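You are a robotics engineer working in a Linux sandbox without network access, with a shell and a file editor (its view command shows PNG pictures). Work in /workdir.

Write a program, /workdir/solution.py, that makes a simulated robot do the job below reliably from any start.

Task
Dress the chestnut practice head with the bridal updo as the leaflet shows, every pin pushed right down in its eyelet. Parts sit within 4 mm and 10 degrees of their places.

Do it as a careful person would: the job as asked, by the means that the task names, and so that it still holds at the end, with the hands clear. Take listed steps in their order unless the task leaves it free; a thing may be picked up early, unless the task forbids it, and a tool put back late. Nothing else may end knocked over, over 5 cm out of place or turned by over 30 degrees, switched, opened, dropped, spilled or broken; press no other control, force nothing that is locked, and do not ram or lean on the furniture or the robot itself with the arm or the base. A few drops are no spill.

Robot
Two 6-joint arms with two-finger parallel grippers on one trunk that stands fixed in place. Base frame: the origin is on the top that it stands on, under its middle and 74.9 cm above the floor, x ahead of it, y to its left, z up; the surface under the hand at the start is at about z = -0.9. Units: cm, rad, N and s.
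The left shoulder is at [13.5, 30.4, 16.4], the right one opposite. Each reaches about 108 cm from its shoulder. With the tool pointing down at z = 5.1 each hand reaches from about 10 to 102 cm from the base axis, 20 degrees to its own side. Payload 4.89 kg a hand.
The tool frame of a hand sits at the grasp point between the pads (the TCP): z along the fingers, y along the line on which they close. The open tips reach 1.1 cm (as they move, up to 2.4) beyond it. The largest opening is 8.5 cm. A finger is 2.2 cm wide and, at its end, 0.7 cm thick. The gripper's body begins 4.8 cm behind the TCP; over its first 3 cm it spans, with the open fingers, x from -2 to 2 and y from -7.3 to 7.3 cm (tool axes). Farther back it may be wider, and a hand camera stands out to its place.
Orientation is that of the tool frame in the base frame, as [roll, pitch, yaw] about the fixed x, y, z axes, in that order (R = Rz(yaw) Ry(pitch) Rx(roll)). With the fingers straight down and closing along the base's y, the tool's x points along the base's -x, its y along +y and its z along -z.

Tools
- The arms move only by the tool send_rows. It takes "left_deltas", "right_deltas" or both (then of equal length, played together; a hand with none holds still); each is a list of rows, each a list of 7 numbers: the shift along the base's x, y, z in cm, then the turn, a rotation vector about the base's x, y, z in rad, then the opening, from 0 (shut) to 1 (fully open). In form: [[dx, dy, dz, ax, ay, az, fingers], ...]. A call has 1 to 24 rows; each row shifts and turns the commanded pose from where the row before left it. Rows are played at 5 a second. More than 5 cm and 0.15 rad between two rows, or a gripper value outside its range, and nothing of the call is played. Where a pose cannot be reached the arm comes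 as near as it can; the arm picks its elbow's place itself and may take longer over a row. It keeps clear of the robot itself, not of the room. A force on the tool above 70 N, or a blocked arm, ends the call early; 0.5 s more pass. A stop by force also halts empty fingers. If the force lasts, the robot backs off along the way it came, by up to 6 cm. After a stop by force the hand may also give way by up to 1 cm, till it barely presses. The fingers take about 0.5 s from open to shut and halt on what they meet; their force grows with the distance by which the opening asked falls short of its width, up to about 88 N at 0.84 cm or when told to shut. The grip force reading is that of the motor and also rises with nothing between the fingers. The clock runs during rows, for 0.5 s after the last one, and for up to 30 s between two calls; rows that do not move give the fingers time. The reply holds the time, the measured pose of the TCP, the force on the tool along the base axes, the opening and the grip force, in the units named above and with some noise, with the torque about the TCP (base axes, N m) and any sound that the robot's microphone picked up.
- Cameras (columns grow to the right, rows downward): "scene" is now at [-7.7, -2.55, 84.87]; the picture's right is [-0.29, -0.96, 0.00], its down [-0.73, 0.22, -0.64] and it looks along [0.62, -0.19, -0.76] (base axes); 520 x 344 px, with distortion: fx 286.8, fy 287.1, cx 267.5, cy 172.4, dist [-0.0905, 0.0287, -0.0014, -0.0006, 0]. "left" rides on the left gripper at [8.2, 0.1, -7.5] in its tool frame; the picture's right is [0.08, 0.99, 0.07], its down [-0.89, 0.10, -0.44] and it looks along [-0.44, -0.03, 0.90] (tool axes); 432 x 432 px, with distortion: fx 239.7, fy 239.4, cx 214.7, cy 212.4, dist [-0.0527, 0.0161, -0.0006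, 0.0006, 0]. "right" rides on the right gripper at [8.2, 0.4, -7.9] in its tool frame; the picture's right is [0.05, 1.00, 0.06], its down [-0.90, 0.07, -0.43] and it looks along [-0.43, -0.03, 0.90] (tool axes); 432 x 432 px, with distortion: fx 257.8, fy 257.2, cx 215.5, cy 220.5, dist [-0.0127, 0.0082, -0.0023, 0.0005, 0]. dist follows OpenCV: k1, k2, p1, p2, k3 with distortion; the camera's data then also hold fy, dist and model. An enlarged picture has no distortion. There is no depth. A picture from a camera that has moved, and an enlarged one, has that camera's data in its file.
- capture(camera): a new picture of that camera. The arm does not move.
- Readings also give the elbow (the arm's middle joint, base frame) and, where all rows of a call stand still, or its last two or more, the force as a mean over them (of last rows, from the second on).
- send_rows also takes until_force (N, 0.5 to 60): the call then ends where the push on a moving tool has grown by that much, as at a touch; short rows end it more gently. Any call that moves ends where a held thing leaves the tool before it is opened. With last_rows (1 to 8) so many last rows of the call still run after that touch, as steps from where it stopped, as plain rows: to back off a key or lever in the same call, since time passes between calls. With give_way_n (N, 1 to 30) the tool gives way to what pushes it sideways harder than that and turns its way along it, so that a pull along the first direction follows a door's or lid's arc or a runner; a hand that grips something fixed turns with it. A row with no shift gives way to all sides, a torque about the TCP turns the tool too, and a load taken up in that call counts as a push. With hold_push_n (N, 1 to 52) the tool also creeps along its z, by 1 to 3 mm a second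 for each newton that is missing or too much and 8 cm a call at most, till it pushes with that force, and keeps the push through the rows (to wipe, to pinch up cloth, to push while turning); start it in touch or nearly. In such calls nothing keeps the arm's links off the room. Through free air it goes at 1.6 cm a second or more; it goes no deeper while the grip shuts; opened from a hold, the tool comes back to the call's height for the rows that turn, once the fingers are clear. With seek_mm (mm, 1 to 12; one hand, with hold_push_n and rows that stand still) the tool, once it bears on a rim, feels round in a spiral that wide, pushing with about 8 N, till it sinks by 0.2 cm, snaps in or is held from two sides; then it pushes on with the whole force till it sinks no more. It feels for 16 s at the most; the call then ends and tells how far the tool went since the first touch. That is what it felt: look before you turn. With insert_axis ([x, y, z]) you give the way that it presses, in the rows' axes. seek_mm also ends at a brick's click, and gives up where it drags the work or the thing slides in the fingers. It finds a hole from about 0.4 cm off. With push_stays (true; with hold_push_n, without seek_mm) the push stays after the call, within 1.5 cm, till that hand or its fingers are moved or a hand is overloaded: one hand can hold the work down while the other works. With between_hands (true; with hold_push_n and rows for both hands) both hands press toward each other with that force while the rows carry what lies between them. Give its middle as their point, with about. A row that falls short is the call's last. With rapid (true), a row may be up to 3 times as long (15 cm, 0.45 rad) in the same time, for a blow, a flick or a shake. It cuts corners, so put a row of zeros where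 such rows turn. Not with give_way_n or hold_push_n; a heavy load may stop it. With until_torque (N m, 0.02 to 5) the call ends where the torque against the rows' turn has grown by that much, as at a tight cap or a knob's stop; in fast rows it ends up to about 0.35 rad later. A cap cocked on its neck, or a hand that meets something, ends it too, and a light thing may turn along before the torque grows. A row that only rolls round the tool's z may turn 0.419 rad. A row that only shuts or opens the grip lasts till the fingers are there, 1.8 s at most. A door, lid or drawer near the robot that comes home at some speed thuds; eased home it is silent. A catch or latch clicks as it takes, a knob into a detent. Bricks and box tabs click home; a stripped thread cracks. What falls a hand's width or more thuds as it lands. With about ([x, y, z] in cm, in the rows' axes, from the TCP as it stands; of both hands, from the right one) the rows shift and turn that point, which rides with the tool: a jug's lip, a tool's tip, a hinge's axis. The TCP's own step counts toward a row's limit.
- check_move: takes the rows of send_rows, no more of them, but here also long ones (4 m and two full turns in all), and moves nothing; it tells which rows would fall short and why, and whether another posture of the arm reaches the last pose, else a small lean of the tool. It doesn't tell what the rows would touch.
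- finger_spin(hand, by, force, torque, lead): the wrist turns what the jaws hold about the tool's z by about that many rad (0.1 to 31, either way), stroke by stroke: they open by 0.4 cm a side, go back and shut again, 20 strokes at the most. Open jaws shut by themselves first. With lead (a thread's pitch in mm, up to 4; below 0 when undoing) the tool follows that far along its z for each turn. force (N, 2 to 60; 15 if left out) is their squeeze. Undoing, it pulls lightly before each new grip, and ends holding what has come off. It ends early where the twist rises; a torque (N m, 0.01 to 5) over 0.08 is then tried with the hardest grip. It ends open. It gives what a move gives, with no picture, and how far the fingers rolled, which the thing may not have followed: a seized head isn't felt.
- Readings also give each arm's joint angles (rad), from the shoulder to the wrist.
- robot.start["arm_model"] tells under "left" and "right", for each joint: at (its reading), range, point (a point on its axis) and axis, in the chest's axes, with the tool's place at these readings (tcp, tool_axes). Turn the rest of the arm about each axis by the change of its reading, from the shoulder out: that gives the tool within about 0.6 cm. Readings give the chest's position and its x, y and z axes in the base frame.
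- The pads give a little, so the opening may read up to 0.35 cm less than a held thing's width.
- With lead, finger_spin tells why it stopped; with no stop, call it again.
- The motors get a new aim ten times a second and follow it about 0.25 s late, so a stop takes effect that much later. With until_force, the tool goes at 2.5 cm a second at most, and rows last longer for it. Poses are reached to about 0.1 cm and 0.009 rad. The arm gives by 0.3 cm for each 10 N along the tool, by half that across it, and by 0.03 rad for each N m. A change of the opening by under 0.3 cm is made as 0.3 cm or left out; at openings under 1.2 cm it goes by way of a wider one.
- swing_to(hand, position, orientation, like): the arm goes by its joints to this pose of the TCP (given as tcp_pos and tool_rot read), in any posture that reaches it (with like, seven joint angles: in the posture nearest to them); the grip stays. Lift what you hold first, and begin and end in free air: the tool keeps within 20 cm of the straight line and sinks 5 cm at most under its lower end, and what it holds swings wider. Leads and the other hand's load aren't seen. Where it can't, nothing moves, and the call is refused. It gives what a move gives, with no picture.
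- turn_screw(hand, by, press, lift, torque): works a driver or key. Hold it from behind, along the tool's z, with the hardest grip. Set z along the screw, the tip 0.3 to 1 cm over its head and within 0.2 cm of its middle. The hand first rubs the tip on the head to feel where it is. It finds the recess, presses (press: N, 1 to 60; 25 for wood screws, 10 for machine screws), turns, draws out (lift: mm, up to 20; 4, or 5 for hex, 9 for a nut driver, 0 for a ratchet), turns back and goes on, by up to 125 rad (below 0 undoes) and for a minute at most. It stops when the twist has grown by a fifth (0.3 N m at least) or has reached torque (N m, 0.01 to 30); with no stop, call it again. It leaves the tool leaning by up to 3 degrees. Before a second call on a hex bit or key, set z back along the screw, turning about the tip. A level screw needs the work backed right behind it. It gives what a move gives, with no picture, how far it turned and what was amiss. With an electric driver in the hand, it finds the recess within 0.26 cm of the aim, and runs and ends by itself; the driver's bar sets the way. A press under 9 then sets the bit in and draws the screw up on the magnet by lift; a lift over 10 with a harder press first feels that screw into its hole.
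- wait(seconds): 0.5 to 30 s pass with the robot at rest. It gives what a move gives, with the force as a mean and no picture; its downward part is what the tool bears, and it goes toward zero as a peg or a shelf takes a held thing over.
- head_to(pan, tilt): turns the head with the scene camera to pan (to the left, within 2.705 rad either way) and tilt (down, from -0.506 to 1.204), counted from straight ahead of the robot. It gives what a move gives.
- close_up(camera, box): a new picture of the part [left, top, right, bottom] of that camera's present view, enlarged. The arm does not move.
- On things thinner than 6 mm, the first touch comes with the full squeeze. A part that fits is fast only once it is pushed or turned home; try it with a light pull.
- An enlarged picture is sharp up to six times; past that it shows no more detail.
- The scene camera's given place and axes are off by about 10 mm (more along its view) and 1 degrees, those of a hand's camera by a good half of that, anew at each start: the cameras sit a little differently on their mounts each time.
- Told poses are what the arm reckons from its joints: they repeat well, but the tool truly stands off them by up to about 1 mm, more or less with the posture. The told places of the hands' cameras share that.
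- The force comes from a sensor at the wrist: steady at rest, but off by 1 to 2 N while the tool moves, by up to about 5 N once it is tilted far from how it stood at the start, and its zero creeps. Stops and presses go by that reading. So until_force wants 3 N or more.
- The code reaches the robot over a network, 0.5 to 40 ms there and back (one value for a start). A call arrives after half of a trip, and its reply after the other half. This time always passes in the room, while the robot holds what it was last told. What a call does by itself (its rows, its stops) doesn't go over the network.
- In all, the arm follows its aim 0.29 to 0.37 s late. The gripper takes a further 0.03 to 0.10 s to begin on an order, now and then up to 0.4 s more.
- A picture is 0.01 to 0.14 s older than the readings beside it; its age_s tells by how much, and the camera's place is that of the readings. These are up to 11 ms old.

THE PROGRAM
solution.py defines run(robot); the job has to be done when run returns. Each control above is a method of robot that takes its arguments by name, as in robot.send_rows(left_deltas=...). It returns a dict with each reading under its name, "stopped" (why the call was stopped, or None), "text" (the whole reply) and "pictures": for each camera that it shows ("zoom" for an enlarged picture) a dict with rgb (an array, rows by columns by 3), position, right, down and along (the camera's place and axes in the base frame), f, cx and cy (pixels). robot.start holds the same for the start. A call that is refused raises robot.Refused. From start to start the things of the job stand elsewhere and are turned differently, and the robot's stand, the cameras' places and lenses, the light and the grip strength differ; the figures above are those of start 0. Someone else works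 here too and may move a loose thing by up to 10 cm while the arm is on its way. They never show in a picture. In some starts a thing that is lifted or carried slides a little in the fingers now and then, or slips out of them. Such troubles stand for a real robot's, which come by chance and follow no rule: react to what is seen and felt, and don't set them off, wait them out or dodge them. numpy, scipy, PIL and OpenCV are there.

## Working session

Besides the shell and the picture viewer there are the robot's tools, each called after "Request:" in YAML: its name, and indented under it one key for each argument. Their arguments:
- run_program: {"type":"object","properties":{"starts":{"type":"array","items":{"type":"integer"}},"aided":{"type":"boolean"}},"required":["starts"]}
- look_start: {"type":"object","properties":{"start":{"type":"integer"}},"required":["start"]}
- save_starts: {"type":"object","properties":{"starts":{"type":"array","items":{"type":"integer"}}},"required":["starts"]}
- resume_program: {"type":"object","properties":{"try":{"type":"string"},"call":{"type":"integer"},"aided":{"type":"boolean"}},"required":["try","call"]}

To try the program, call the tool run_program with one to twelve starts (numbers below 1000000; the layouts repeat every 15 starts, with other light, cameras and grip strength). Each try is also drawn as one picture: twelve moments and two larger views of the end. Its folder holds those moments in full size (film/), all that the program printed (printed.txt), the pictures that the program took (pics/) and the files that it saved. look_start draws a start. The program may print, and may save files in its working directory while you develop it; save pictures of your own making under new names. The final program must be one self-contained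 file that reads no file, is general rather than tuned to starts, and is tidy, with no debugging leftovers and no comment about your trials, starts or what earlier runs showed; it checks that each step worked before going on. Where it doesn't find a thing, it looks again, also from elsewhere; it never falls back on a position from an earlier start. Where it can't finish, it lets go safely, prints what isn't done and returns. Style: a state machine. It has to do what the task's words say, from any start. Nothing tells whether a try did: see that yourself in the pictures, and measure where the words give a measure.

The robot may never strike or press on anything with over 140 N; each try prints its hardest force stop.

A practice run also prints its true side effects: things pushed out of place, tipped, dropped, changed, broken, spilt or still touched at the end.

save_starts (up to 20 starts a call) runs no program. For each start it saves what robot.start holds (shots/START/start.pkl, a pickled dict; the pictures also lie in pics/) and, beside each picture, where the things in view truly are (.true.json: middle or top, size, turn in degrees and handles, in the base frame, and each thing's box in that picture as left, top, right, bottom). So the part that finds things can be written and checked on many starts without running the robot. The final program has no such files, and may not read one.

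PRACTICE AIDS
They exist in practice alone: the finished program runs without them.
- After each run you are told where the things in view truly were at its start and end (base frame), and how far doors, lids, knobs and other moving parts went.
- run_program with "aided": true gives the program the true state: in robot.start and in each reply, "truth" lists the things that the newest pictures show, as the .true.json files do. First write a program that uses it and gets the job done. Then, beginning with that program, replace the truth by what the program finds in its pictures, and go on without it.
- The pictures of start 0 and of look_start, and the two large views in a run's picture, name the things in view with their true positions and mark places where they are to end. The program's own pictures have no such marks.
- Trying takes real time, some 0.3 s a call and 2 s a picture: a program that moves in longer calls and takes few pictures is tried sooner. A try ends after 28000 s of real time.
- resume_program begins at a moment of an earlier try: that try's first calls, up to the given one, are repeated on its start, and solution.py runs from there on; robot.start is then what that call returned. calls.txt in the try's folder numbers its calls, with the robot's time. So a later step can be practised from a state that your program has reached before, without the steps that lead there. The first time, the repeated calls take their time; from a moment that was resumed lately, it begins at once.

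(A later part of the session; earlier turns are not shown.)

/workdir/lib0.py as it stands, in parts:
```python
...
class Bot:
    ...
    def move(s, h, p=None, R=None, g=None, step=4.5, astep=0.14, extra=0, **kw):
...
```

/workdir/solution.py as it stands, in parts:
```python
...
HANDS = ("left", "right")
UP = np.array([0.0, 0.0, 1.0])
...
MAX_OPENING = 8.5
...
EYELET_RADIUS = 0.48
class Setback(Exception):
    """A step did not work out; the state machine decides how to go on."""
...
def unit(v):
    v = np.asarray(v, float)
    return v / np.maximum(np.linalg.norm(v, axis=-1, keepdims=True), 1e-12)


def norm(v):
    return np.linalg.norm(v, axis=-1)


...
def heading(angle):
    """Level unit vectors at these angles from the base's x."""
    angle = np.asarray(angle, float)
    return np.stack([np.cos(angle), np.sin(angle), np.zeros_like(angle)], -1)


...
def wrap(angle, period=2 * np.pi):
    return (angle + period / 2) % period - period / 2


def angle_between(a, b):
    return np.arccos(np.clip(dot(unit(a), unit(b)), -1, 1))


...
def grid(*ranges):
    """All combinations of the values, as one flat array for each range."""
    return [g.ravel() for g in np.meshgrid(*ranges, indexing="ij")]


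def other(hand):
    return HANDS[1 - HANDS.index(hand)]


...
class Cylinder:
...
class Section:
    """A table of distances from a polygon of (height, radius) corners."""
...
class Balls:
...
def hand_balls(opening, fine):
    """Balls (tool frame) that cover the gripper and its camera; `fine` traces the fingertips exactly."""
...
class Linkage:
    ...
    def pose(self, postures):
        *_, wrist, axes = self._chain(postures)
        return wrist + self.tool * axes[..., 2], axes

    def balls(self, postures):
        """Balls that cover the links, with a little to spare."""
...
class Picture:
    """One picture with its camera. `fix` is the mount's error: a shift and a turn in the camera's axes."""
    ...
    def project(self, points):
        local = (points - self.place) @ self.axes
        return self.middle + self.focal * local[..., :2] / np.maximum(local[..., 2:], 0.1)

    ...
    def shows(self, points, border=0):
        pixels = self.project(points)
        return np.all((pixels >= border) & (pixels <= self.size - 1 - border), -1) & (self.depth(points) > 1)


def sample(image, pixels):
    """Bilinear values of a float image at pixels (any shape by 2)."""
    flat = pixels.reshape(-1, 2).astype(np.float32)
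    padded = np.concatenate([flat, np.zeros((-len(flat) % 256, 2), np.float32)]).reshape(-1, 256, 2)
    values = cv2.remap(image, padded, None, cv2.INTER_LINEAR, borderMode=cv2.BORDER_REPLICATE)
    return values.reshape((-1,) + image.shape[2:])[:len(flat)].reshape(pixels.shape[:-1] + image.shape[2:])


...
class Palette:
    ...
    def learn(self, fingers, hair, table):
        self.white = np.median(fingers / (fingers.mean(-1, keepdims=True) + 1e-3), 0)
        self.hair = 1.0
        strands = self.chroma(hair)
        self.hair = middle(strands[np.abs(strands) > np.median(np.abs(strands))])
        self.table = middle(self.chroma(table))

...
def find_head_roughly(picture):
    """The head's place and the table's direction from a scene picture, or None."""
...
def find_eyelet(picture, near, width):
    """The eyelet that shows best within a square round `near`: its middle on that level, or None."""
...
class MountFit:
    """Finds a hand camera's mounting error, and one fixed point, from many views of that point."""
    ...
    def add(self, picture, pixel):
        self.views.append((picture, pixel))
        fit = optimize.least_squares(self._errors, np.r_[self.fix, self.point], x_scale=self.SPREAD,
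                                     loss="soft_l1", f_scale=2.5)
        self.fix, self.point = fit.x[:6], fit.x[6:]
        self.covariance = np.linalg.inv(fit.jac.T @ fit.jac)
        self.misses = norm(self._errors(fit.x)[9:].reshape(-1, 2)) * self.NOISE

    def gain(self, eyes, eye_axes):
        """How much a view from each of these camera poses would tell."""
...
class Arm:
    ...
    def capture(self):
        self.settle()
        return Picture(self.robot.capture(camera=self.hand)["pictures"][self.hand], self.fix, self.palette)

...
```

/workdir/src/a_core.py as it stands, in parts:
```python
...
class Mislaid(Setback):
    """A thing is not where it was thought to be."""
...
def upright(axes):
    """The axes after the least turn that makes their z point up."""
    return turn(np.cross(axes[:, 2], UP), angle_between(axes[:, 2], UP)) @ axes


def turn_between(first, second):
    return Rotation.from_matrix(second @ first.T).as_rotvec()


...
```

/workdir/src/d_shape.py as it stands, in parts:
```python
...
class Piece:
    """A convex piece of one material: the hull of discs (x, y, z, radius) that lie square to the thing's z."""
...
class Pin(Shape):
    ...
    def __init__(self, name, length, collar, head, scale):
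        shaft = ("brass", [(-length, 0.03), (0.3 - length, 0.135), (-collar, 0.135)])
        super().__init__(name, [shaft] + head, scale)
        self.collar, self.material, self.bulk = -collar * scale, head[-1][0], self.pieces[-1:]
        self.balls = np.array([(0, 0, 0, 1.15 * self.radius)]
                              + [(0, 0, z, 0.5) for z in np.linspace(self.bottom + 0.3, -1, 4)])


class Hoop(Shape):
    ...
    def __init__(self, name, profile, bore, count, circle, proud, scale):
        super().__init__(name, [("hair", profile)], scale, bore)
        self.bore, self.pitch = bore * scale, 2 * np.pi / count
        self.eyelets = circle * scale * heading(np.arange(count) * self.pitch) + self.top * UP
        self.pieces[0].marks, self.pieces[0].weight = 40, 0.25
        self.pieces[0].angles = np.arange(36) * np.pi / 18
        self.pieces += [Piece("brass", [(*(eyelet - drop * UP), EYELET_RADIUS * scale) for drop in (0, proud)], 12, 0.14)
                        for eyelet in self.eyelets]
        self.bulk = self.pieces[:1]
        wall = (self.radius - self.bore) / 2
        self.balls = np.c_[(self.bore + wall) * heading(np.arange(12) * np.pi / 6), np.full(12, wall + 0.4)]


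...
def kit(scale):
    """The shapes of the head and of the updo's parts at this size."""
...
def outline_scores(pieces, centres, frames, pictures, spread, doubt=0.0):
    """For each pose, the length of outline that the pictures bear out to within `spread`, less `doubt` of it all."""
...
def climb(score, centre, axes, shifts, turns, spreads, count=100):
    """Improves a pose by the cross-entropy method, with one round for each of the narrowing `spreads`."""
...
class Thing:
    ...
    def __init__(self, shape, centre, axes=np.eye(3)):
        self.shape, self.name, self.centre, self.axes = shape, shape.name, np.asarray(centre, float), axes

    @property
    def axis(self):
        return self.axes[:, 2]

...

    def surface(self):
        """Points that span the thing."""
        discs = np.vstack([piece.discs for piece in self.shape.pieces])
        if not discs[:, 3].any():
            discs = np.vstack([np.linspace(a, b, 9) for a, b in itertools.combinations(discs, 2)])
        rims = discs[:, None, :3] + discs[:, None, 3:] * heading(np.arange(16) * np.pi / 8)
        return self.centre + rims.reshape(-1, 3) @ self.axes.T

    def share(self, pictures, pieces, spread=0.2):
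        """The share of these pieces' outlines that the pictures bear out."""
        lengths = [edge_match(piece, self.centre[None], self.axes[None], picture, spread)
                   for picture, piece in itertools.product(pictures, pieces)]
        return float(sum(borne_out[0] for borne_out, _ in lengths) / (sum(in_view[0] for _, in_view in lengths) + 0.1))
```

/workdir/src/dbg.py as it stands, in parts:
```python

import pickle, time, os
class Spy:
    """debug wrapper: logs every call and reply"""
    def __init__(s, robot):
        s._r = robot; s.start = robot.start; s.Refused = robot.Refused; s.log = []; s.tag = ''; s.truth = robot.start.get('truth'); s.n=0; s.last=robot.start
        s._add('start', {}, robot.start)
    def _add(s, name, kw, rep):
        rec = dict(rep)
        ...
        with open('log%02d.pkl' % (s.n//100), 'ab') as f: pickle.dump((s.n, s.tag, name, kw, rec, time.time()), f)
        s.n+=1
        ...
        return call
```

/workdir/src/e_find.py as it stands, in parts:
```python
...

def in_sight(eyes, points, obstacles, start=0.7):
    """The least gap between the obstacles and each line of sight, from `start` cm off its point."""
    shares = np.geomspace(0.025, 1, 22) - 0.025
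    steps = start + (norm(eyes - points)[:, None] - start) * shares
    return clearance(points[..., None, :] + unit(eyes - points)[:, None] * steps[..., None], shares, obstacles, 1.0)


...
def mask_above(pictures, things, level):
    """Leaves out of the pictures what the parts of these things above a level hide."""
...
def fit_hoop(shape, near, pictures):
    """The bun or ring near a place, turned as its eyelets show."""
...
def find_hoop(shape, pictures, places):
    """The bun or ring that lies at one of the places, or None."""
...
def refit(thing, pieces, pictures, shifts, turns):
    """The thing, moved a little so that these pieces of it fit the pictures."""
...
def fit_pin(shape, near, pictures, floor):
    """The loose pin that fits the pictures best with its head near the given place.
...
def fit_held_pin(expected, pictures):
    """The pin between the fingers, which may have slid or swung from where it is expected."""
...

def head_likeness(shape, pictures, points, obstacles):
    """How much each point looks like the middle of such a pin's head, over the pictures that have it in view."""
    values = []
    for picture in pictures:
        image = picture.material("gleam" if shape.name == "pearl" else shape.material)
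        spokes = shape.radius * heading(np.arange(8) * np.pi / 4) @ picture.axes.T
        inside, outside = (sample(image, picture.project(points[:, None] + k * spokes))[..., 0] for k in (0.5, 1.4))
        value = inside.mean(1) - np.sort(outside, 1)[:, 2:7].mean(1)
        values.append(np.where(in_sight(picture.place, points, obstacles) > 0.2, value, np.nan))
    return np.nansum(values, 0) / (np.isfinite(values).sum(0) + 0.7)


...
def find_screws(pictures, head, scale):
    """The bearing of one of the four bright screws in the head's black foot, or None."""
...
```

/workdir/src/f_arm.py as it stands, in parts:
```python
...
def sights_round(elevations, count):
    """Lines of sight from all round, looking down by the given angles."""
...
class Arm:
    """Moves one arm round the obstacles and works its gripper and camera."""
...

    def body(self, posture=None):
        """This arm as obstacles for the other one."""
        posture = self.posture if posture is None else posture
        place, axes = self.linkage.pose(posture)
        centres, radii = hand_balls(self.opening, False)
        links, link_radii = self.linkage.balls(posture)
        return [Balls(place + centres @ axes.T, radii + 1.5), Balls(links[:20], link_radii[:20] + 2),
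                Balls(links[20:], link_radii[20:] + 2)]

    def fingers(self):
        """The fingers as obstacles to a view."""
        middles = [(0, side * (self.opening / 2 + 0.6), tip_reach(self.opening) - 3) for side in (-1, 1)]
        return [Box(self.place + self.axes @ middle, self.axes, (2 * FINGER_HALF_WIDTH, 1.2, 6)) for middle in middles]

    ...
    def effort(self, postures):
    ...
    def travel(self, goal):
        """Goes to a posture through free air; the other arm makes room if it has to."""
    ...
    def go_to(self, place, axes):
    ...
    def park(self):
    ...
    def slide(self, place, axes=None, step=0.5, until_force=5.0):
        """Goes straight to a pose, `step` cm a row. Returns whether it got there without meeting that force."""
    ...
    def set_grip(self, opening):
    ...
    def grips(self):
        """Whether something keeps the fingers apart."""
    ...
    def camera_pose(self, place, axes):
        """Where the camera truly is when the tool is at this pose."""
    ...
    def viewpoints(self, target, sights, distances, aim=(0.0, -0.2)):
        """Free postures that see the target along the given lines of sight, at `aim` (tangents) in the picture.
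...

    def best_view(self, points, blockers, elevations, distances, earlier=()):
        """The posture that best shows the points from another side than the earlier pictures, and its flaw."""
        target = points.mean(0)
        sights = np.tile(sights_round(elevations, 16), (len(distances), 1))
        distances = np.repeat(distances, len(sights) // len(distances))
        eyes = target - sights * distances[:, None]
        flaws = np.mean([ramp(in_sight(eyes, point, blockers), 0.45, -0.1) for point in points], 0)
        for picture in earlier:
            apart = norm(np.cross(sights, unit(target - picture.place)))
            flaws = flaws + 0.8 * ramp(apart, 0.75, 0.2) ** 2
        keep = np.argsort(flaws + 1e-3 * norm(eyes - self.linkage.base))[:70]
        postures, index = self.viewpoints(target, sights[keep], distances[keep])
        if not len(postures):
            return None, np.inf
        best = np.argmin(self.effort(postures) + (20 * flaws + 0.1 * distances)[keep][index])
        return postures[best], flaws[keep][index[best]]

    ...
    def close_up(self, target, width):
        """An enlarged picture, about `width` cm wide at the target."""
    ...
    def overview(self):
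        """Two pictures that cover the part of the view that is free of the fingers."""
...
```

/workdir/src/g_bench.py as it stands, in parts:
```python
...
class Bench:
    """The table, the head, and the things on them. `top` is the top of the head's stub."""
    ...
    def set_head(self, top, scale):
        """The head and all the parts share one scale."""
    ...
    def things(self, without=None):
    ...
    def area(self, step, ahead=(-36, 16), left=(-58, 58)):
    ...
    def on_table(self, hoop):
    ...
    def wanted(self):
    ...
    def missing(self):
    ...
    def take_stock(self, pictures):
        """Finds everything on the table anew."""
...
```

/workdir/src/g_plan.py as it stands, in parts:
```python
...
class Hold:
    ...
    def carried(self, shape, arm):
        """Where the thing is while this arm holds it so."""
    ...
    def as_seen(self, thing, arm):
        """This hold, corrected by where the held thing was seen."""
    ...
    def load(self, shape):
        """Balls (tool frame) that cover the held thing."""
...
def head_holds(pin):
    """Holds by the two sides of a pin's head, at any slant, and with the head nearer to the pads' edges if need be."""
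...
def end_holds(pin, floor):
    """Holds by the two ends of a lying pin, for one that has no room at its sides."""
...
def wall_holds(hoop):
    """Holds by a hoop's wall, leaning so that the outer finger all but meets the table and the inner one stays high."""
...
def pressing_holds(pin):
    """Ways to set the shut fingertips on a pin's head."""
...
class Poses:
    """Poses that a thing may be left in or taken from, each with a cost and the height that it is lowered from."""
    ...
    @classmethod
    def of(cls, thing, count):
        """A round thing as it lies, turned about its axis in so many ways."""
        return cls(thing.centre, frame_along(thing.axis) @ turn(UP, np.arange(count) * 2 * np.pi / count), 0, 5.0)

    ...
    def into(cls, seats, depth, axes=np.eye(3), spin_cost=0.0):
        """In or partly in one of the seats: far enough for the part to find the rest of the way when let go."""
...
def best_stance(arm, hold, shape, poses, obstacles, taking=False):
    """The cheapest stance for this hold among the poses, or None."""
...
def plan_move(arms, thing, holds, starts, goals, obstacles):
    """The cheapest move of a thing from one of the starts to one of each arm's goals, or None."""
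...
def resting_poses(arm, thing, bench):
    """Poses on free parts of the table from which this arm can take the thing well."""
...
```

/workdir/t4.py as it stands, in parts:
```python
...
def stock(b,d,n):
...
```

```bash
cd /workdir
cat > src/h_job.py <<'E'


# ---------------------------------------------------------------- the job

class Job:
    """The state machine. Each state is a method that returns the next state."""
    MOST_SETBACKS = 30
    # For the left arm, from the head's foot: where the camera goes and what it looks at. The right arm mirrors them.
    SURVEY = (((12, 16, 45), (2, 16, 0)), ((14, 44, 45), (-4, 32, 0)), ((-12, 58, 45), (-18, 36, 0)),
              ((-24, 38, 48), (-2, 26, 0)), ((-30, 8, 48), (-14, 10, 0)))

    def __init__(self, robot):
        self.robot, self.random = robot, np.random.default_rng(0)
        self.bench = Bench(np.array([80.0, 0, 0]), 0.0)
        self.arms = [Arm(robot, hand, self.obstacles) for hand in HANDS]
        self.arms[0].partner, self.arms[1].partner = self.arms[::-1]
        self.arm = self.arms[0]
        self.part = self.move = self.hold = self.seat = self.put = None
        self.hair, self.views = {}, []
        self.surveys = self.setbacks = self.misses = 0
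        self.gauged = self.direct = False

    def obstacles(self):
        return self.bench.obstacles()

    def run(self):
        state = self.find_head
        while state:
            state = self.step(state)

    def step(self, state):
        try:
            return state()
        except (Setback, self.robot.Refused) as trouble:
            print(f"Setback in {state.__name__}: {trouble}.")
            self.setbacks += 1
            return self.recover(trouble)

    # -- states that find the work

    def find_head(self):
        for arm in self.arms:
            arm.park()
        for pan, tilt in ((0.0, 0.85), (0.3, 0.75), (-0.3, 0.75), (0.0, 0.6)):
            self.robot.head_to(pan=pan, tilt=tilt)
            found = find_head_roughly(Picture(self.robot.capture(camera="scene")["pictures"]["scene"], np.zeros(6)))
            if found:
                self.bench, self.hair = Bench(*found), {}
                return self.calibrate
        raise Setback("the head was not found")

    def calibrate(self):
        """Looks at the stub's eyelet from all sides: that gives its place and the errors of the cameras' mounts."""
        tops, hair = [], {}
        for arm in self.arms:
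            fit = self.fit_mount(arm)
            tops.append(fit.point)
            self.bench.set_head(np.mean(tops, 0), (fit.point[2] + 0.9) / HEAD_HEIGHT)
            angles, radii = grid(np.arange(60) * np.pi / 30, np.arange(2, 5.5, 0.3))
            hair[arm] = colours([view for view, _ in fit.views], fit.point - 2.7 * UP + heading(angles) * radii[:, None])
        if norm(tops[0] - tops[1]) > 0.5:
            raise Setback("the two cameras disagree about the stub")
        self.hair = hair
        return self.survey

    def fit_mount(self, arm):
        fit, sights = MountFit(self.bench.top), sights_round((0.7, 0.95, 1.25), 12)
        for _ in range(16):
            if len(fit.views) < 3:
                aims = ((0, -0.25),) if len(fit.views) < 2 else ((-0.5, -0.5), (0.5, -0.5), (0, 0.12), (-0.5, 0), (0.5, 0))
                distances = (22, 28) if len(fit.views) < 2 else (14, 19, 30)
                postures = np.vstack([arm.viewpoints(fit.point, sights, distance, aim)[0]
                                      for distance in distances for aim in aims])
            merits = fit.gain(*arm.camera_pose(*arm.linkage.pose(postures))) - 0.3 * arm.effort(postures)
            arm.travel(postures[np.argmax(merits + self.random.uniform(0, 0.3, len(merits)) - 9 * (arm.effort(postures) < 0.3))])
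            postures = postures[arm.effort(postures) > 0.3]
            width = 12 if len(fit.views) < 2 else 6
            picture = arm.close_up(fit.point, width)
            eyelet = find_eyelet(picture, fit.point, width)
            if eyelet is not None:
                fit.add(picture, picture.project(eyelet))
                arm.fix = fit.fix
            if np.sum(fit.misses < 0.12) >= 9:
                return fit
        raise Setback(f"the {arm.hand} camera does not find the stub's eyelet")

    def survey(self):
        """Looks over the whole table, each time from somewhat other places, and takes stock."""
        bench, pictures = self.bench, []
        for arm in self.arms[::-1]:
            mirror, own = np.array([1, np.sign(arm.linkage.base[1]), 1]), []
            arm.set_grip(MAX_OPENING)
            arm.partner.park()
            for eye, target in self.SURVEY:
                eye = eye + self.random.uniform(-1, 1, 3) * [12, 12, 4] * min(self.surveys, 1)
                arm.look_from(bench.at(mirror * eye), bench.at(mirror * target))
                own += arm.overview()
            arm.palette.learn(self.hair[arm], colours(own, bench.area(1.0, (-22, 14), (-45, 45))))
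            pictures += own
        self.surveys += 1
        mask_above(pictures, [bench.head] + bench.worn, bench.floor + 5)
        if not self.gauged:
            self.gauge(pictures)
        bench.take_stock(pictures)
        if bench.wanted()[0] in bench.missing() or (bench.missing() and self.surveys < 3):
            raise Mislaid(f"not every {bench.missing()[0]} was found")
        return self.inspect

    def gauge(self, pictures):
        """Finds the size of the things from how far the ring lies below the stub, and the way that the head faces."""
        bench = self.bench
        places = bench.area(1.0)
        ring = find_hoop(bench.kit["ring"], pictures, places[norm(places - bench.at((0, 0, 0))) > 10])
        if ring is None:
            raise Mislaid("the ring was not found")
        views = self.look_at(ring, 2)
        for _ in range(3):
            ring = fit_hoop(bench.kit["ring"], ring.centre, views)
            bench.set_head(bench.top, (bench.top[2] - ring.centre[2] - ring.shape.top) / 20.9)
        screw = find_screws(pictures, bench.head, bench.scale)
        if screw is None:
            raise Mislaid("the screws of the head's foot were not found")
        bench.direction, self.gauged = wrap(screw - np.pi / 4, np.pi / 2), True

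    def look_at(self, thing, count):
        """Close pictures of a thing from different sides, by the nearer arm if that gets a plain view."""
        others = self.bench.things(thing)
        blockers = [obstacle for other in others for obstacle in other.obstacles()]
        pictures = []
        for _ in range(count):
            views = []
            for arm in sorted(self.arms, key=lambda arm: norm(arm.linkage.base - thing.centre) - 15 * (arm is self.arm)):
                if not views or views[0][1] > 0.3:
                    views.append((*arm.best_view(thing.landmarks(), blockers, (0.65, 0.9, 1.15, 1.4), (27, 38), pictures), arm))
            posture, _, arm = min(views, key=lambda view: view[1])
            if posture is None:
                raise Setback(f"there is no view of the {thing.name}")
            arm.travel(posture)
            pictures.append(arm.close_up(thing.centre, 2 * thing.shape.section.reach + 4))
        mask_above(pictures, [other for other in others if not isinstance(other.shape, Pin)], thing.centre[2] + 1)
        return pictures

    # -- states that fetch a part

    def inspect(self):
        """Chooses the next part, one that lies badly before one that stands, and finds its exact pose."""
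        bench = self.bench
        if not bench.wanted():
            return self.finish
        choices = [thing for thing in bench.loose if thing.name == bench.wanted()[0]]
        if not choices:
            return self.survey
        part = self.part = min(choices, key=lambda thing: 3 * thing.setbacks + thing.axis[2] - 2 * (thing is self.part))
        self.views = self.look_at(part, 2)
        if isinstance(part.shape, Hoop):
            seen = bench.on_table(fit_hoop(part.shape, part.centre, self.views))
        else:
            seen = fit_pin(part.shape, part.centre, self.views, bench.floor)
        if seen.share(self.views, part.shape.bulk, 0.4) < 0.5:
            raise Mislaid(f"the {part.name} is not where it was")
        part.centre, part.axes = seen.centre, seen.axes
        return self.plan

    def plan(self):
        """Plans to bring the part straight to a seat, or else to a better place on the table."""
        bench, part = self.bench, self.part
        obstacles, seats = bench.obstacles(part), Poses.into(*bench.seats())
        holds = wall_holds(part.shape) if isinstance(part.shape, Hoop) else head_holds(part.shape)

        def aside(arm):
            return resting_poses(arm, part, bench)

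        direct = plan_move(self.arms, part, holds, Poses.of(part, 36), lambda arm: seats, obstacles)
        self.move = direct or plan_move(self.arms, part, holds, Poses.of(part, 36), aside, obstacles)
        if not self.move and abs(part.axis[2]) < 0.6:
            self.move = plan_move(self.arms, part, end_holds(part, bench.floor), Poses.of(part, 1), aside, obstacles)
        if not self.move:
            raise Setback(f"there is no way to take the {part.name}")
        self.arm, self.direct = self.move.arm, self.move is direct
        return self.pick

    def pick(self):
        arm, take, part = self.arm, self.move.take, self.part
        arm.set_grip(take.opening)
        arm.go_to(take.place + take.empty_way, take.axes)
        if part.share([arm.close_up(part.centre, 2 * part.shape.section.reach + 2)], part.shape.bulk, 0.5) < 0.35:
            raise Mislaid(f"the {part.name} is not where it was")
        arm.slide(take.place + 0.2 * take.empty_way, take.axes) and arm.slide(take.place, take.axes, 0.25)
        if norm(arm.place - take.place) > 0.45:
            raise Mislaid(f"the fingers met something at the {part.name}")
        arm.set_grip(take.hold.width - (1.3 if isinstance(part.shape, Hoop) else 0.7))
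        if not arm.grips():
            raise Mislaid(f"the fingers missed the {part.name}")
        self.hold, arm.load, self.misses = take.hold.as_seen(part, arm), take.hold.load(part.shape), 0
        self.bench.loose.remove(part)
        if not arm.slide(arm.place + take.loaded_way, until_force=15) or not arm.grips():
            raise Mislaid(f"the {part.name} did not come along")
        return self.carry

    def carry(self):
        arm, put = self.arm, self.move.put
        self.put = put
        arm.go_to(put.place + put.loaded_way, put.axes)
        if not arm.grips():
            raise Mislaid(f"the {self.part.name} slipped out")
        return self.align if self.direct else self.lay_down

    def lay_down(self):
        arm, put, part = self.arm, self.put, self.part
        arm.slide(put.place + UP, put.axes) and arm.slide(put.place, put.axes, 0.25, 3)
        laid = self.hold.carried(part.shape, arm)
        part.centre, part.axes = laid.centre, laid.axes
        self.let_go()
        self.bench.loose.append(part)
        return self.inspect

    def let_go(self):
        arm = self.arm
        arm.set_grip(arm.opening + self.hold.plays[-1])
        self.hold, arm.load = None, arm.load[:0]
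        arm.slide(arm.place + self.put.empty_way, until_force=10)

    # -- states that fit a part

    def align(self):
        """Holds the part just over its seat, sees how it truly sits in the fingers, and sets it right."""
        arm, bench, put = self.arm, self.bench, self.put
        seats, depth = bench.seats()
        self.seat = min(seats, key=lambda seat: norm(seat.centre - put.centre))
        arm.slide(put.place + put.loaded_way - 2 * UP, put.axes)
        held = self.see_held()
        self.hold = self.hold.as_seen(held, arm)
        self.put = best_stance(arm, self.hold, held.shape, Poses.into([self.seat], depth, upright(held.axes), 10), bench.obstacles())
        if self.put is None:
            raise Setback(f"the {held.name} sits badly in the fingers")
        if norm(turn_between(arm.axes, self.put.axes)) < 0.25:
            return self.lower
        arm.slide(arm.place + 2 * UP)
        arm.go_to(self.put.place + self.put.loaded_way, self.put.axes)
        return self.try_again()

    def try_again(self):
        self.misses += 1
        if self.misses > 4:
            raise Setback(f"the {self.part.name} does not go in")
        return self.align

    def see_held(self):
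        """The held part as its own hand's camera and the other one show it."""
        arm, watcher, shape = self.arm, self.arm.partner, self.part.shape
        expected = self.hold.carried(shape, arm)
        blockers = self.bench.obstacles()[1:] + arm.fingers()
        if isinstance(shape, Hoop):
            points, width, elevations = expected.landmarks(), 2 * shape.radius + 3, (0.6, 0.8, 1.0)
        else:
            eyelet = self.seat.centre + shape.collar * UP
            points = np.vstack([eyelet + 0.3 * UP, expected.centre + np.c_[[shape.bottom, shape.bottom + 1.2]] * expected.axis])
            width, elevations = 8, (0.3, 0.45, 0.6, 0.8)
        pictures = [arm.close_up(points.mean(0), width)]
        plain = pictures[:int(in_sight(pictures[0].place, points, blockers + expected.bulk(), 0.9).min() > 0)]
        while len(plain) < 2:
            posture, _ = watcher.best_view(points, blockers + arm.body(0) + expected.bulk(), elevations, (24, 32), plain)
            if posture is None:
                raise Setback(f"there is no view of the held {shape.name}")
            watcher.travel(posture)
            pictures.append(watcher.close_up(points.mean(0), width))
            plain = plain + pictures[-1:]
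        self.views = pictures
        if isinstance(shape, Hoop):
            held, telling = refit(expected, shape.pieces[1:], pictures, 0.3, 0.05), shape.pieces[1:]
        else:
            for picture in pictures:
                register(picture, eyelet, shape.scale)
            held, telling = fit_held_pin(expected, pictures), shape.pieces[:1]
        if held.share(plain, telling) < 0.25:
            raise Setback(f"the {shape.name} does not show clearly in the fingers")
        return held

    def lower(self):
        """Lowers the part into its seat, gently where it first may meet the rim, and lets it go."""
        arm, put = self.arm, self.put
        rim = put.place + put.loaded_way - 3 * UP
        arm.slide(rim + 0.7 * UP, put.axes)
        arm.slide(rim + 0.3 * UP, put.axes)
        arm.slide(rim - 0.6 * UP, put.axes, 0.12, 3) and arm.slide(put.place, put.axes, 0.25, 3)
        if arm.place[2] > rim[2] - 0.75:
            arm.slide(rim + UP, until_force=15)
            return self.try_again()
        self.let_go()
        return self.check_hoop if isinstance(self.part.shape, Hoop) else self.press

    def check_hoop(self):
        """Finds the bun or ring on the head; its eyelets are the seats of the pins."""
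        self.bench.worn.append(self.seat)
        self.views = self.look_at(self.seat, 2)
        hoop = refit(self.bench.worn.pop(), self.seat.shape.pieces[1:], self.views, 0.3, 0.05)
        if hoop.share(self.views, hoop.shape.pieces[1:]) < 0.3:
            raise Mislaid(f"the {hoop.name} is not on the head")
        self.bench.worn.append(hoop)
        return self.inspect

    def press(self):
        """Pushes the pin right down with the shut fingertips; where they stop tells whether it is home."""
        arm, seat, bench = self.arm, self.seat, self.bench
        stances = [best_stance(arm, hold, seat.shape, Poses.of(seat, 24, 2.5), bench.obstacles())
                   for hold in pressing_holds(seat.shape)]
        stance = min(filter(None, stances), key=lambda s: s.hold.cost + s.cost + norm(turn_between(arm.axes, s.axes)))
        bench.worn.append(seat)
        arm.set_grip(0)
        arm.go_to(stance.place + stance.loaded_way, stance.axes)
        free = arm.slide(stance.place - 0.6 * UP, stance.axes, 0.2, 6)
        proud = arm.place[2] - stance.place[2]
        print("press", free, proud, arm.force)
        arm.slide(stance.place + stance.loaded_way, until_force=15)
        if free:
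            bench.worn.pop()
            raise Mislaid(f"the {seat.name} is not in its eyelet")
        return self.inspect

    # -- states that end things

    def recover(self, trouble):
        raise trouble

    def finish(self):
        for arm in (self.arm, self.arm.partner):
            arm.park()
        if self.bench.wanted():
            print("Not done:", ", ".join(self.bench.wanted()))


def run(robot):
    Job(robot).run()
E
python3 - <<'E'
s=open('src/f_arm.py').read()
a=s.index('    def body('); b=s.index('    def fingers')
s=s[:a]+'''    def body(self, spare=1.8):
        """This arm as obstacles; with nothing to spare, the fingers are left out."""
        centres, radii = hand_balls(self.opening, False)
        kept = centres[:, 2] < (np.inf if spare else -1.5)
        links, link_radii = self.linkage.balls(self.posture)
        return [Balls(self.place + centres[kept] @ self.axes.T, radii[kept] + spare),
                Balls(links[:20], link_radii[:20] + spare), Balls(links[20:], link_radii[20:] + spare)]

'''+s[b:]
s=s.replace('''    def best_view(''','''    def look_from(self, eye, target):
        """Brings the camera as near as it can to this view."""
        sights = np.vstack([unit(target - eye), sights_round((0.85, 1.05, 1.25, 1.45), 16)])
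        postures, index = self.viewpoints(target, sights, norm(target - eye), (0, -0.3))
        if not len(postures):
            raise Setback(f"the {self.hand} camera gets no view of the table")
        self.travel(postures[np.argmin(self.effort(postures) + 10 * angle_between(sights[index], sights[0]))])

    def best_view(''')
open('src/f_arm.py','w').write(s)
s=open('src/d_shape.py').read()
s=s.replace('''np.asarray(centre, float), axes

    @property''','''np.asarray(centre, float), axes
        self.setbacks = 0

    @property''').replace('''    def surface(self):''','''    def bulk(self):
        """A pin's head as an obstacle to the view of its shaft; nothing for other things."""
        discs = self.shape.bulk[0].discs
        ends = self.centre + discs[[0, -1], 2:3] * self.axis
        return [Cylinder(*ends, self.shape.radius, 0.3)] if isinstance(self.shape, Pin) else []

    def landmarks(self):
        """Points that a good view of the thing shows."""
        return self.centre + self.shape.landmarks @ self.axes.T

    def surface(self):''')
s=s.replace('''        self.balls = np.array([(0, 0, 0, 1.15''','''        self.landmarks = np.outer((self.top, 0, 0, self.bottom + 1), UP)
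        self.balls = np.array([(0, 0, 0, 1.15''').replace("        self.bulk = self.pieces[:1]\n","        self.bulk, self.landmarks = self.pieces[:1], self.eyelets\n")
open('src/d_shape.py','w').write(s)
s=open('src/g_plan.py').read()
s=s.replace("def of(cls, thing, count):","def of(cls, thing, count, height=5.0):").replace("/ count), 0, 5.0)","/ count), 0, height)")
open('src/g_plan.py','w').write(s)
s=open('src/e_find.py').read()
s=s.replace('''def in_sight(''','''def colours(pictures, points):
    """The colours that the pictures show at the points."""
    return np.vstack([sample(p.rgb.astype(np.float32), p.project(points))[p.shows(points)] for p in pictures])


def in_sight(''').replace('''def head_likeness(''','''def register(picture, eyelet, scale):
    """Shifts the picture's camera so that an eyelet shows at its known place, if it shows clearly."""
    rim = Piece("brass", [(0, 0, z, EYELET_RADIUS * scale) for z in (0, -0.12)], 24, 0.14)
    _, seen, axes = climb(lambda centres, frames, spread: outline_scores([rim], centres, frames, [picture], spread),
                          eyelet, np.eye(3), 0.12, 0, np.geomspace(0.15, 0.05, 6))
    shift, sight = eyelet - seen, unit(eyelet - picture.place)
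    shift -= sight * (shift @ sight)
    if outline_scores([rim], seen[None], axes[None], [picture], 0.1)[0] > 1.0 and norm(shift) < 0.4:
        picture.place = picture.place + shift


def head_likeness(''')
open('src/e_find.py','w').write(s)
E
cat > src/dbg2.py <<'E'

import sys, types, io, copyreg, traceback
cv2.setNumThreads(1)
_m = types.ModuleType('sol'); _m.__dict__.update(globals()); sys.modules['sol'] = _m
for _c in list(globals().values()):
    if isinstance(_c, type) and _c.__module__ == Job.__module__ and _c.__name__ in _m.__dict__ and _c.__module__ != 'x':
        try: _c.__module__ = 'sol' if _c is not Job else _c.__module__
        except TypeError: pass
Job.__module__ = 'sol'
_si = Section.__init__
def _sinit(s, c): s._c = c; _si(s, c)
Section.__init__ = _sinit; Section.__getstate__ = lambda s: {'c': s._c}; Section.__setstate__ = lambda s, d: _sinit(s, d['c'])
def _pget(s):
    d = dict(s.__dict__, maps={}); d['rgb'] = cv2.imencode('.jpg', s.rgb, [cv2.IMWRITE_JPEG_QUALITY, 97, cv2.IMWRITE_JPEG_SAMPLING_FACTOR, cv2.IMWRITE_JPEG_SAMPLING_FACTOR_444])[1]; d['masked'] = cv2.imencode('.png', s.masked)[1]; return d
def _pset(s, d): s.__dict__.update(d, rgb=cv2.imdecode(d['rgb'], 1), masked=cv2.imdecode(d['masked'], 0))
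Picture.__getstate__ = _pget; Picture.__setstate__ = _pset
class _P(pickle.Pickler):
    def persistent_id(s, o): return 'robot' if isinstance(o, Spy) else None
def load_state(fn, robot):
    u = pickle.Unpickler(open(fn, 'rb')); u.persistent_load = lambda k: robot; return u.load()
RESUME = None; STOP_AT = None
def hook(job, name): pass
def run(robot):
    np.set_printoptions(precision=2, suppress=True, linewidth=200)
    spy = Spy(robot); k = 0; os.makedirs('st', exist_ok=True)
    if RESUME: job, name, _ = load_state(RESUME, spy); state = getattr(job, name)
    else: job = Job(spy); state = job.find_head
    while state:
        name = state.__name__; spy.tag = '%d %s' % (k, name)
        job.hair = {a: h[::max(1, len(h) // 800)] for a, h in job.hair.items()}
        with open('states%02d.pkl' % (k // 40), 'ab') as f:
            b = io.BytesIO(); _P(b).dump((job, name, spy.n)); pickle.dump((k, name, spy.n, b.getvalue()), f)
        t0 = time.process_time(); n0 = spy.n
        state = hook(job, name) or job.step(state)
        p = job.part; s = ''
        if name == 'survey': s = f'scale {job.bench.scale:.3f} top {job.bench.top} dir {np.degrees(job.bench.direction):.1f} fittings {len(job.bench.fittings)}'
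        if name in ('inspect', 'lay_down') and p: s = f'{p.name} {p.centre} {p.axis}'
        if name == 'plan' and job.move: s = f'{job.arm.hand} direct={job.direct} cost {job.move.cost:.1f} slant {np.degrees(angle_between(job.move.take.hold.axes[:,2],-UP)):.0f}'
        if name == 'pick': s = f'w {job.arm.opening} of {job.move.take.hold.width:.2f}'
        if name == 'align' and job.hold and job.put:
            h = job.hold.carried(p.shape, job.arm); s = f'off {h.centre-job.seat.centre} axis {h.axis} short {(job.put.centre-job.seat.centre)[2]:.2f} shares {np.array([h.share([v], h.shape.pieces[:1] if isinstance(h.shape,Pin) else h.shape.pieces[1:]) for v in job.views])}'
        if name == 'check_hoop' and job.bench.worn: h = job.bench.worn[-1]; s = f'off {h.centre-job.seat.centre} turn {np.degrees(turn_between(job.seat.axes,h.axes))}'
        print(f'[{k}] {name} n={n0} t={spy.last.get("time_s")} cpu={time.process_time()-t0:.1f} {s}', flush=True); k += 1
        if STOP_AT and len(job.bench.worn) >= STOP_AT and name != 'finish': state = job.finish
def states(run):
    out = {}
    import glob
    for fn in sorted(glob.glob(run + '/states*.pkl')):
        with open(fn, 'rb') as f:
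            while True:
                try: k, name, n, b = pickle.load(f)
                except EOFError: break
                out[k] = (name, n, b)
    return out
def load_state(spec, robot):
    u = pickle.Unpickler(io.BytesIO(spec if isinstance(spec, bytes) else states(spec[0])[spec[1]][2])); u.persistent_load = lambda k: robot; return u.load()
E
./build.sh src/dbg.py src/dbg2.py; python3 -c "import runpy; runpy.run_path('solution.py')"; cat build.sh
```

```text
#!/bin/bash
# usage: build.sh extra files...
cd /workdir; cat src/[a-h]_*.py "$@" > solution.py; python3 -m py_compile solution.py
```

Request:
run_program:
  starts: [17,18]

```text
start 17: the program crashed; ended at 196 s after 121 calls; force stops 0; side effects: none; picture: runs/023_start17/film.png
truly, at the start (base frame, cm): hair bun middle [82.8, -11.8, 0.9], turned -110.0 degrees; plait ring middle [57.6, 14.5, 0.3], turned 69.0 degrees; pin curl middle [81.4, -19.8, 0.5], turned -14.0 degrees; pin curl middle [73.6, -33.0, 1.4], turned -125.0 degrees; pin curl middle [67.8, -17.9, 1.4], turned -65.0 degrees; pin curl middle [66.4, -10.6, 1.4], turned 180.0 degrees; pin curl middle [86.3, -41.2, 1.4], turned -36.0 degrees; pearl pin middle [83.2, 19.3, 2.6], turned 167.0 degrees; blossom pin middle [78.1, 19.0, 2.4], turned 129.0 degrees; pearl pin middle [82.8, 24.4, 2.6], turned -57.0 degrees; blossom pin middle [77.8, 24.0, 2.4], turned -48.0 degrees; pearl pin middle [82.5, 29.4, 2.6], turned -156.0 degrees; blossom pin middle [77.4, 29.1, 2.4], turned 144.0 degrees; pearl pin middle [82.2, 34.5, 2.6], turned 10.0 degrees; blossom pin middle [77.1, 34.1, 2.4], turned 173.0 degrees; rose pin middle [75.0, -27.8, 0.1], turned -142.0 degrees
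truly, at the end (base frame, cm): hair bun middle [85.8, -11.1, 0.9], turned -110.0 degrees; plait ring middle [57.6, 14.5, 0.3], turned 69.0 degrees; pin curl middle [81.4, -19.8, 0.5], turned -14.0 degrees; pin curl middle [73.6, -33.0, 1.4], turned -125.0 degrees; pin curl middle [67.8, -17.9, 1.4], turned -65.0 degrees; pin curl middle [66.4, -10.6, 1.4], turned 180.0 degrees; pin curl middle [86.3, -41.2, 1.4], turned -36.0 degrees; pearl pin middle [83.2, 19.3, 2.6], turned 167.0 degrees; blossom pin middle [78.1, 19.0, 2.4], turned 129.0 degrees; pearl pin middle [82.8, 24.4, 2.6], turned -57.0 degrees; blossom pin middle [77.8, 24.0, 2.4], turned -48.0 degrees; pearl pin middle [82.5, 29.4, 2.6], turned -156.0 degrees; blossom pin middle [77.4, 29.1, 2.4], turned 144.0 degrees; pearl pin middle [82.2, 34.5, 2.6], turned 10.0 degrees; blossom pin middle [77.1, 34.1, 2.4], turned 173.0 degrees; rose pin middle [75.0, -27.8, 0.1], turned -142.0 degrees
[0] find_head n=1 t=None cpu=0.2 
[1] calibrate n=5 t=None cpu=2.9 
[2] survey n=60 t=None cpu=13.9 scale 1.066 top [77.03  1.12 23.82] dir 3.5 fittings 3
[3] inspect n=110 t=None cpu=0.2 bun [ 82.93 -11.67   1.05] [0. 0. 1.]
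[4] plan n=116 t=None cpu=0.0 right direct=True cost 3.0 slant 26
Setback in pick: the bun is not where it was.
Traceback (most recent call last):
  File "solution.py", line 1985, in run
    state = hook(job, name) or job.step(state)
                               ~~~~~~~~^^^^^^^
  File "solution.py", line 1635, in step
    return self.recover(trouble)
           ~~~~~~~~~~~~^^^^^^^^^
  File "solution.py", line 1921, in recover
    raise trouble
  File "solution.py", line 1631, in step
    return state()
  File "solution.py", line 1785, in pick
    raise Mislaid(f"the {part.name} is not where it was")
sol.Mislaid: the bun is not where it was

start 18: the program crashed; ended at 482 s after 299 calls; force stops 0; side effects: updo pearl is still touched; picture: runs/023_start18/film.png
truly, at the start (base frame, cm): hair bun middle [62.3, -25.7, 1.3], turned -15.0 degrees; plait ring middle [67.0, 10.3, 0.8], turned 91.0 degrees; pin curl middle [89.3, -19.2, 1.0], turned -57.0 degrees; pin curl middle [82.2, -53.2, 1.0], turned 106.0 degrees; pin curl middle [76.3, -20.6, 1.0], turned -145.0 degrees; pin curl middle [89.0, -25.0, 1.0], turned 51.0 degrees; pin curl middle [58.8, -2.5, 1.0], turned 38.0 degrees; pearl pin middle [85.3, 17.3, 2.8], turned 177.0 degrees; blossom pin middle [80.9, 17.1, 2.6], turned 124.0 degrees; pearl pin middle [85.1, 21.8, 2.8], turned -8.0 degrees; blossom pin middle [80.7, 21.6, 2.6], turned 126.0 degrees; pearl pin middle [84.9, 26.2, 2.8], turned -138.0 degrees; blossom pin middle [80.5, 26.0, 2.6], turned -58.0 degrees; pearl pin middle [84.7, 30.7, 2.8], turned -159.0 degrees; blossom pin middle [83.6, 38.8, 0.7], turned -40.0 degrees; rose pin middle [71.0, -17.2, 0.6], turned -139.0 degrees
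truly, at the end (base frame, cm): hair bun middle [79.1, -7.7, 20.9], turned 10.0 degrees; plait ring middle [79.2, -7.7, 19.4], turned -1.0 degrees; pin curl middle [82.2, -53.2, 1.0], turned 106.0 degrees; pin curl middle [76.3, -20.6, 1.0], turned -145.0 degrees; pin curl middle [89.0, -25.0, 1.0], turned 51.0 degrees; pin curl middle [58.8, -2.5, 1.0], turned 38.0 degrees; pearl pin middle [85.0, -7.9, 23.1], turned 89.0 degrees; blossom pin middle [80.9, 17.1, 2.6], turned 124.0 degrees; pearl pin middle [73.6, -7.6, 20.4], turned -57.0 degrees; blossom pin middle [80.7, 21.6, 2.6], turned 126.0 degrees; pearl pin middle [84.9, 26.2, 2.8], turned -138.0 degrees; blossom pin middle [80.5, 26.0, 2.6], turned -58.0 degrees; pearl pin middle [79.2, -2.0, 20.4], turned 150.0 degrees; blossom pin middle [83.6, 38.8, 0.7], turned -40.0 degrees; rose pin middle [71.0, -17.2, 0.6], turned -139.0 degrees; pin holder middle [83.1, -41.8, 6.5], turned -39.0 degrees
58 t=None cpu=1.1 ring [67.   10.27  0.83] [0. 0. 1.]
[12] plan n=165 t=None cpu=0.0 left direct=True cost 3.7 slant 27
[13] pick n=165 t=277.0 cpu=1.8 w 2.5 of 2.40
[14] carry n=175 t=281.1 cpu=0.0 
[15] align n=176 t=298.6 cpu=0.3 off [0.04 0.04 7.  ] axis [ 0. -0.  1.] short 2.15 shares [0.   0.04 0.05]
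[16] align n=187 t=None cpu=0.3 off [ 0.   -0.04  4.93] axis [ 0. -0.  1.] short 2.15 shares [0.69 0.84 0.78]
[17] lower n=196 t=319.7 cpu=0.0 
[18] check_hoop n=202 t=None cpu=0.2 off [0.03 0.03 0.08] turn [ 0.31 -0.08 -0.42]
[19] inspect n=208 t=None cpu=0.3 pearl [84.76 30.63  3.95] [0.05 0.   1.  ]
[20] plan n=214 t=None cpu=0.3 left direct=True cost 1.3 slant 10
[21] pick n=214 t=349.0 cpu=0.0 w 1.36 of 1.37
[22] carry n=222 t=352.5 cpu=0.0 
[23] align n=223 t=None cpu=0.4 off [ 0.06 -0.07  2.71] axis [0.02 0.05 1.  ] short 0.10 shares [0.23 0.78 0.64]
[24] lower n=232 t=374.6 cpu=0.0 
press False -0.07365391533067367 [ 1.6 -1.3  0.2]
[25] press n=238 t=383.4 cpu=0.1 
[26] inspect n=242 t=None cpu=0.3 pearl [85.11 21.7   3.97] [-0.01 -0.01  1.  ]
[27] plan n=248 t=None cpu=0.3 left direct=True cost 1.3 slant 0
[28] pick n=248 t=404.4 cpu=0.0 w 1.36 of 1.37
[29] carry n=256 t=415.6 cpu=0.0 
[30] align n=259 t=None cpu=0.4 off [ 0.07 -0.09  2.44] axis [ 0.03 -0.01  1.  ] short 0.10 shares [0.55 0.87 0.87]
[31] lower n=269 t=441.2 cpu=0.0 
press False -0.056840081038945556 [ 1.2 -1.7  0.6]
[32] press n=275 t=449.6 cpu=0.1 
[33] inspect n=279 t=None cpu=0.3 pearl [85.3  17.22  3.98] [0.01 0.02 1.  ]
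[34] plan n=285 t=None cpu=0.3 left direct=True cost 1.9 slant 20
[35] pick n=285 t=471.2 cpu=0.0 w 1.33 of 1.37
[36] carry n=293 t=476.5 cpu=0.0 
Setback in align: the pearl sits badly in the fingers.
Traceback (most recent call last):
  File "solution.py", line 1985, in run
    state = hook(job, name) or job.step(state)
                               ~~~~~~~~^^^^^^^
  File "solution.py", line 1635, in step
    return self.recover(trouble)
           ~~~~~~~~~~~~^^^^^^^^^
  File "solution.py", line 1921, in recover
    raise trouble
  File "solution.py", line 1631, in step
    return state()
  File "solution.py", line 1833, in align
    raise Setback(f"the {held.name} sits badly in the fingers")
sol.Setback: the pearl sits badly in the fingers
```

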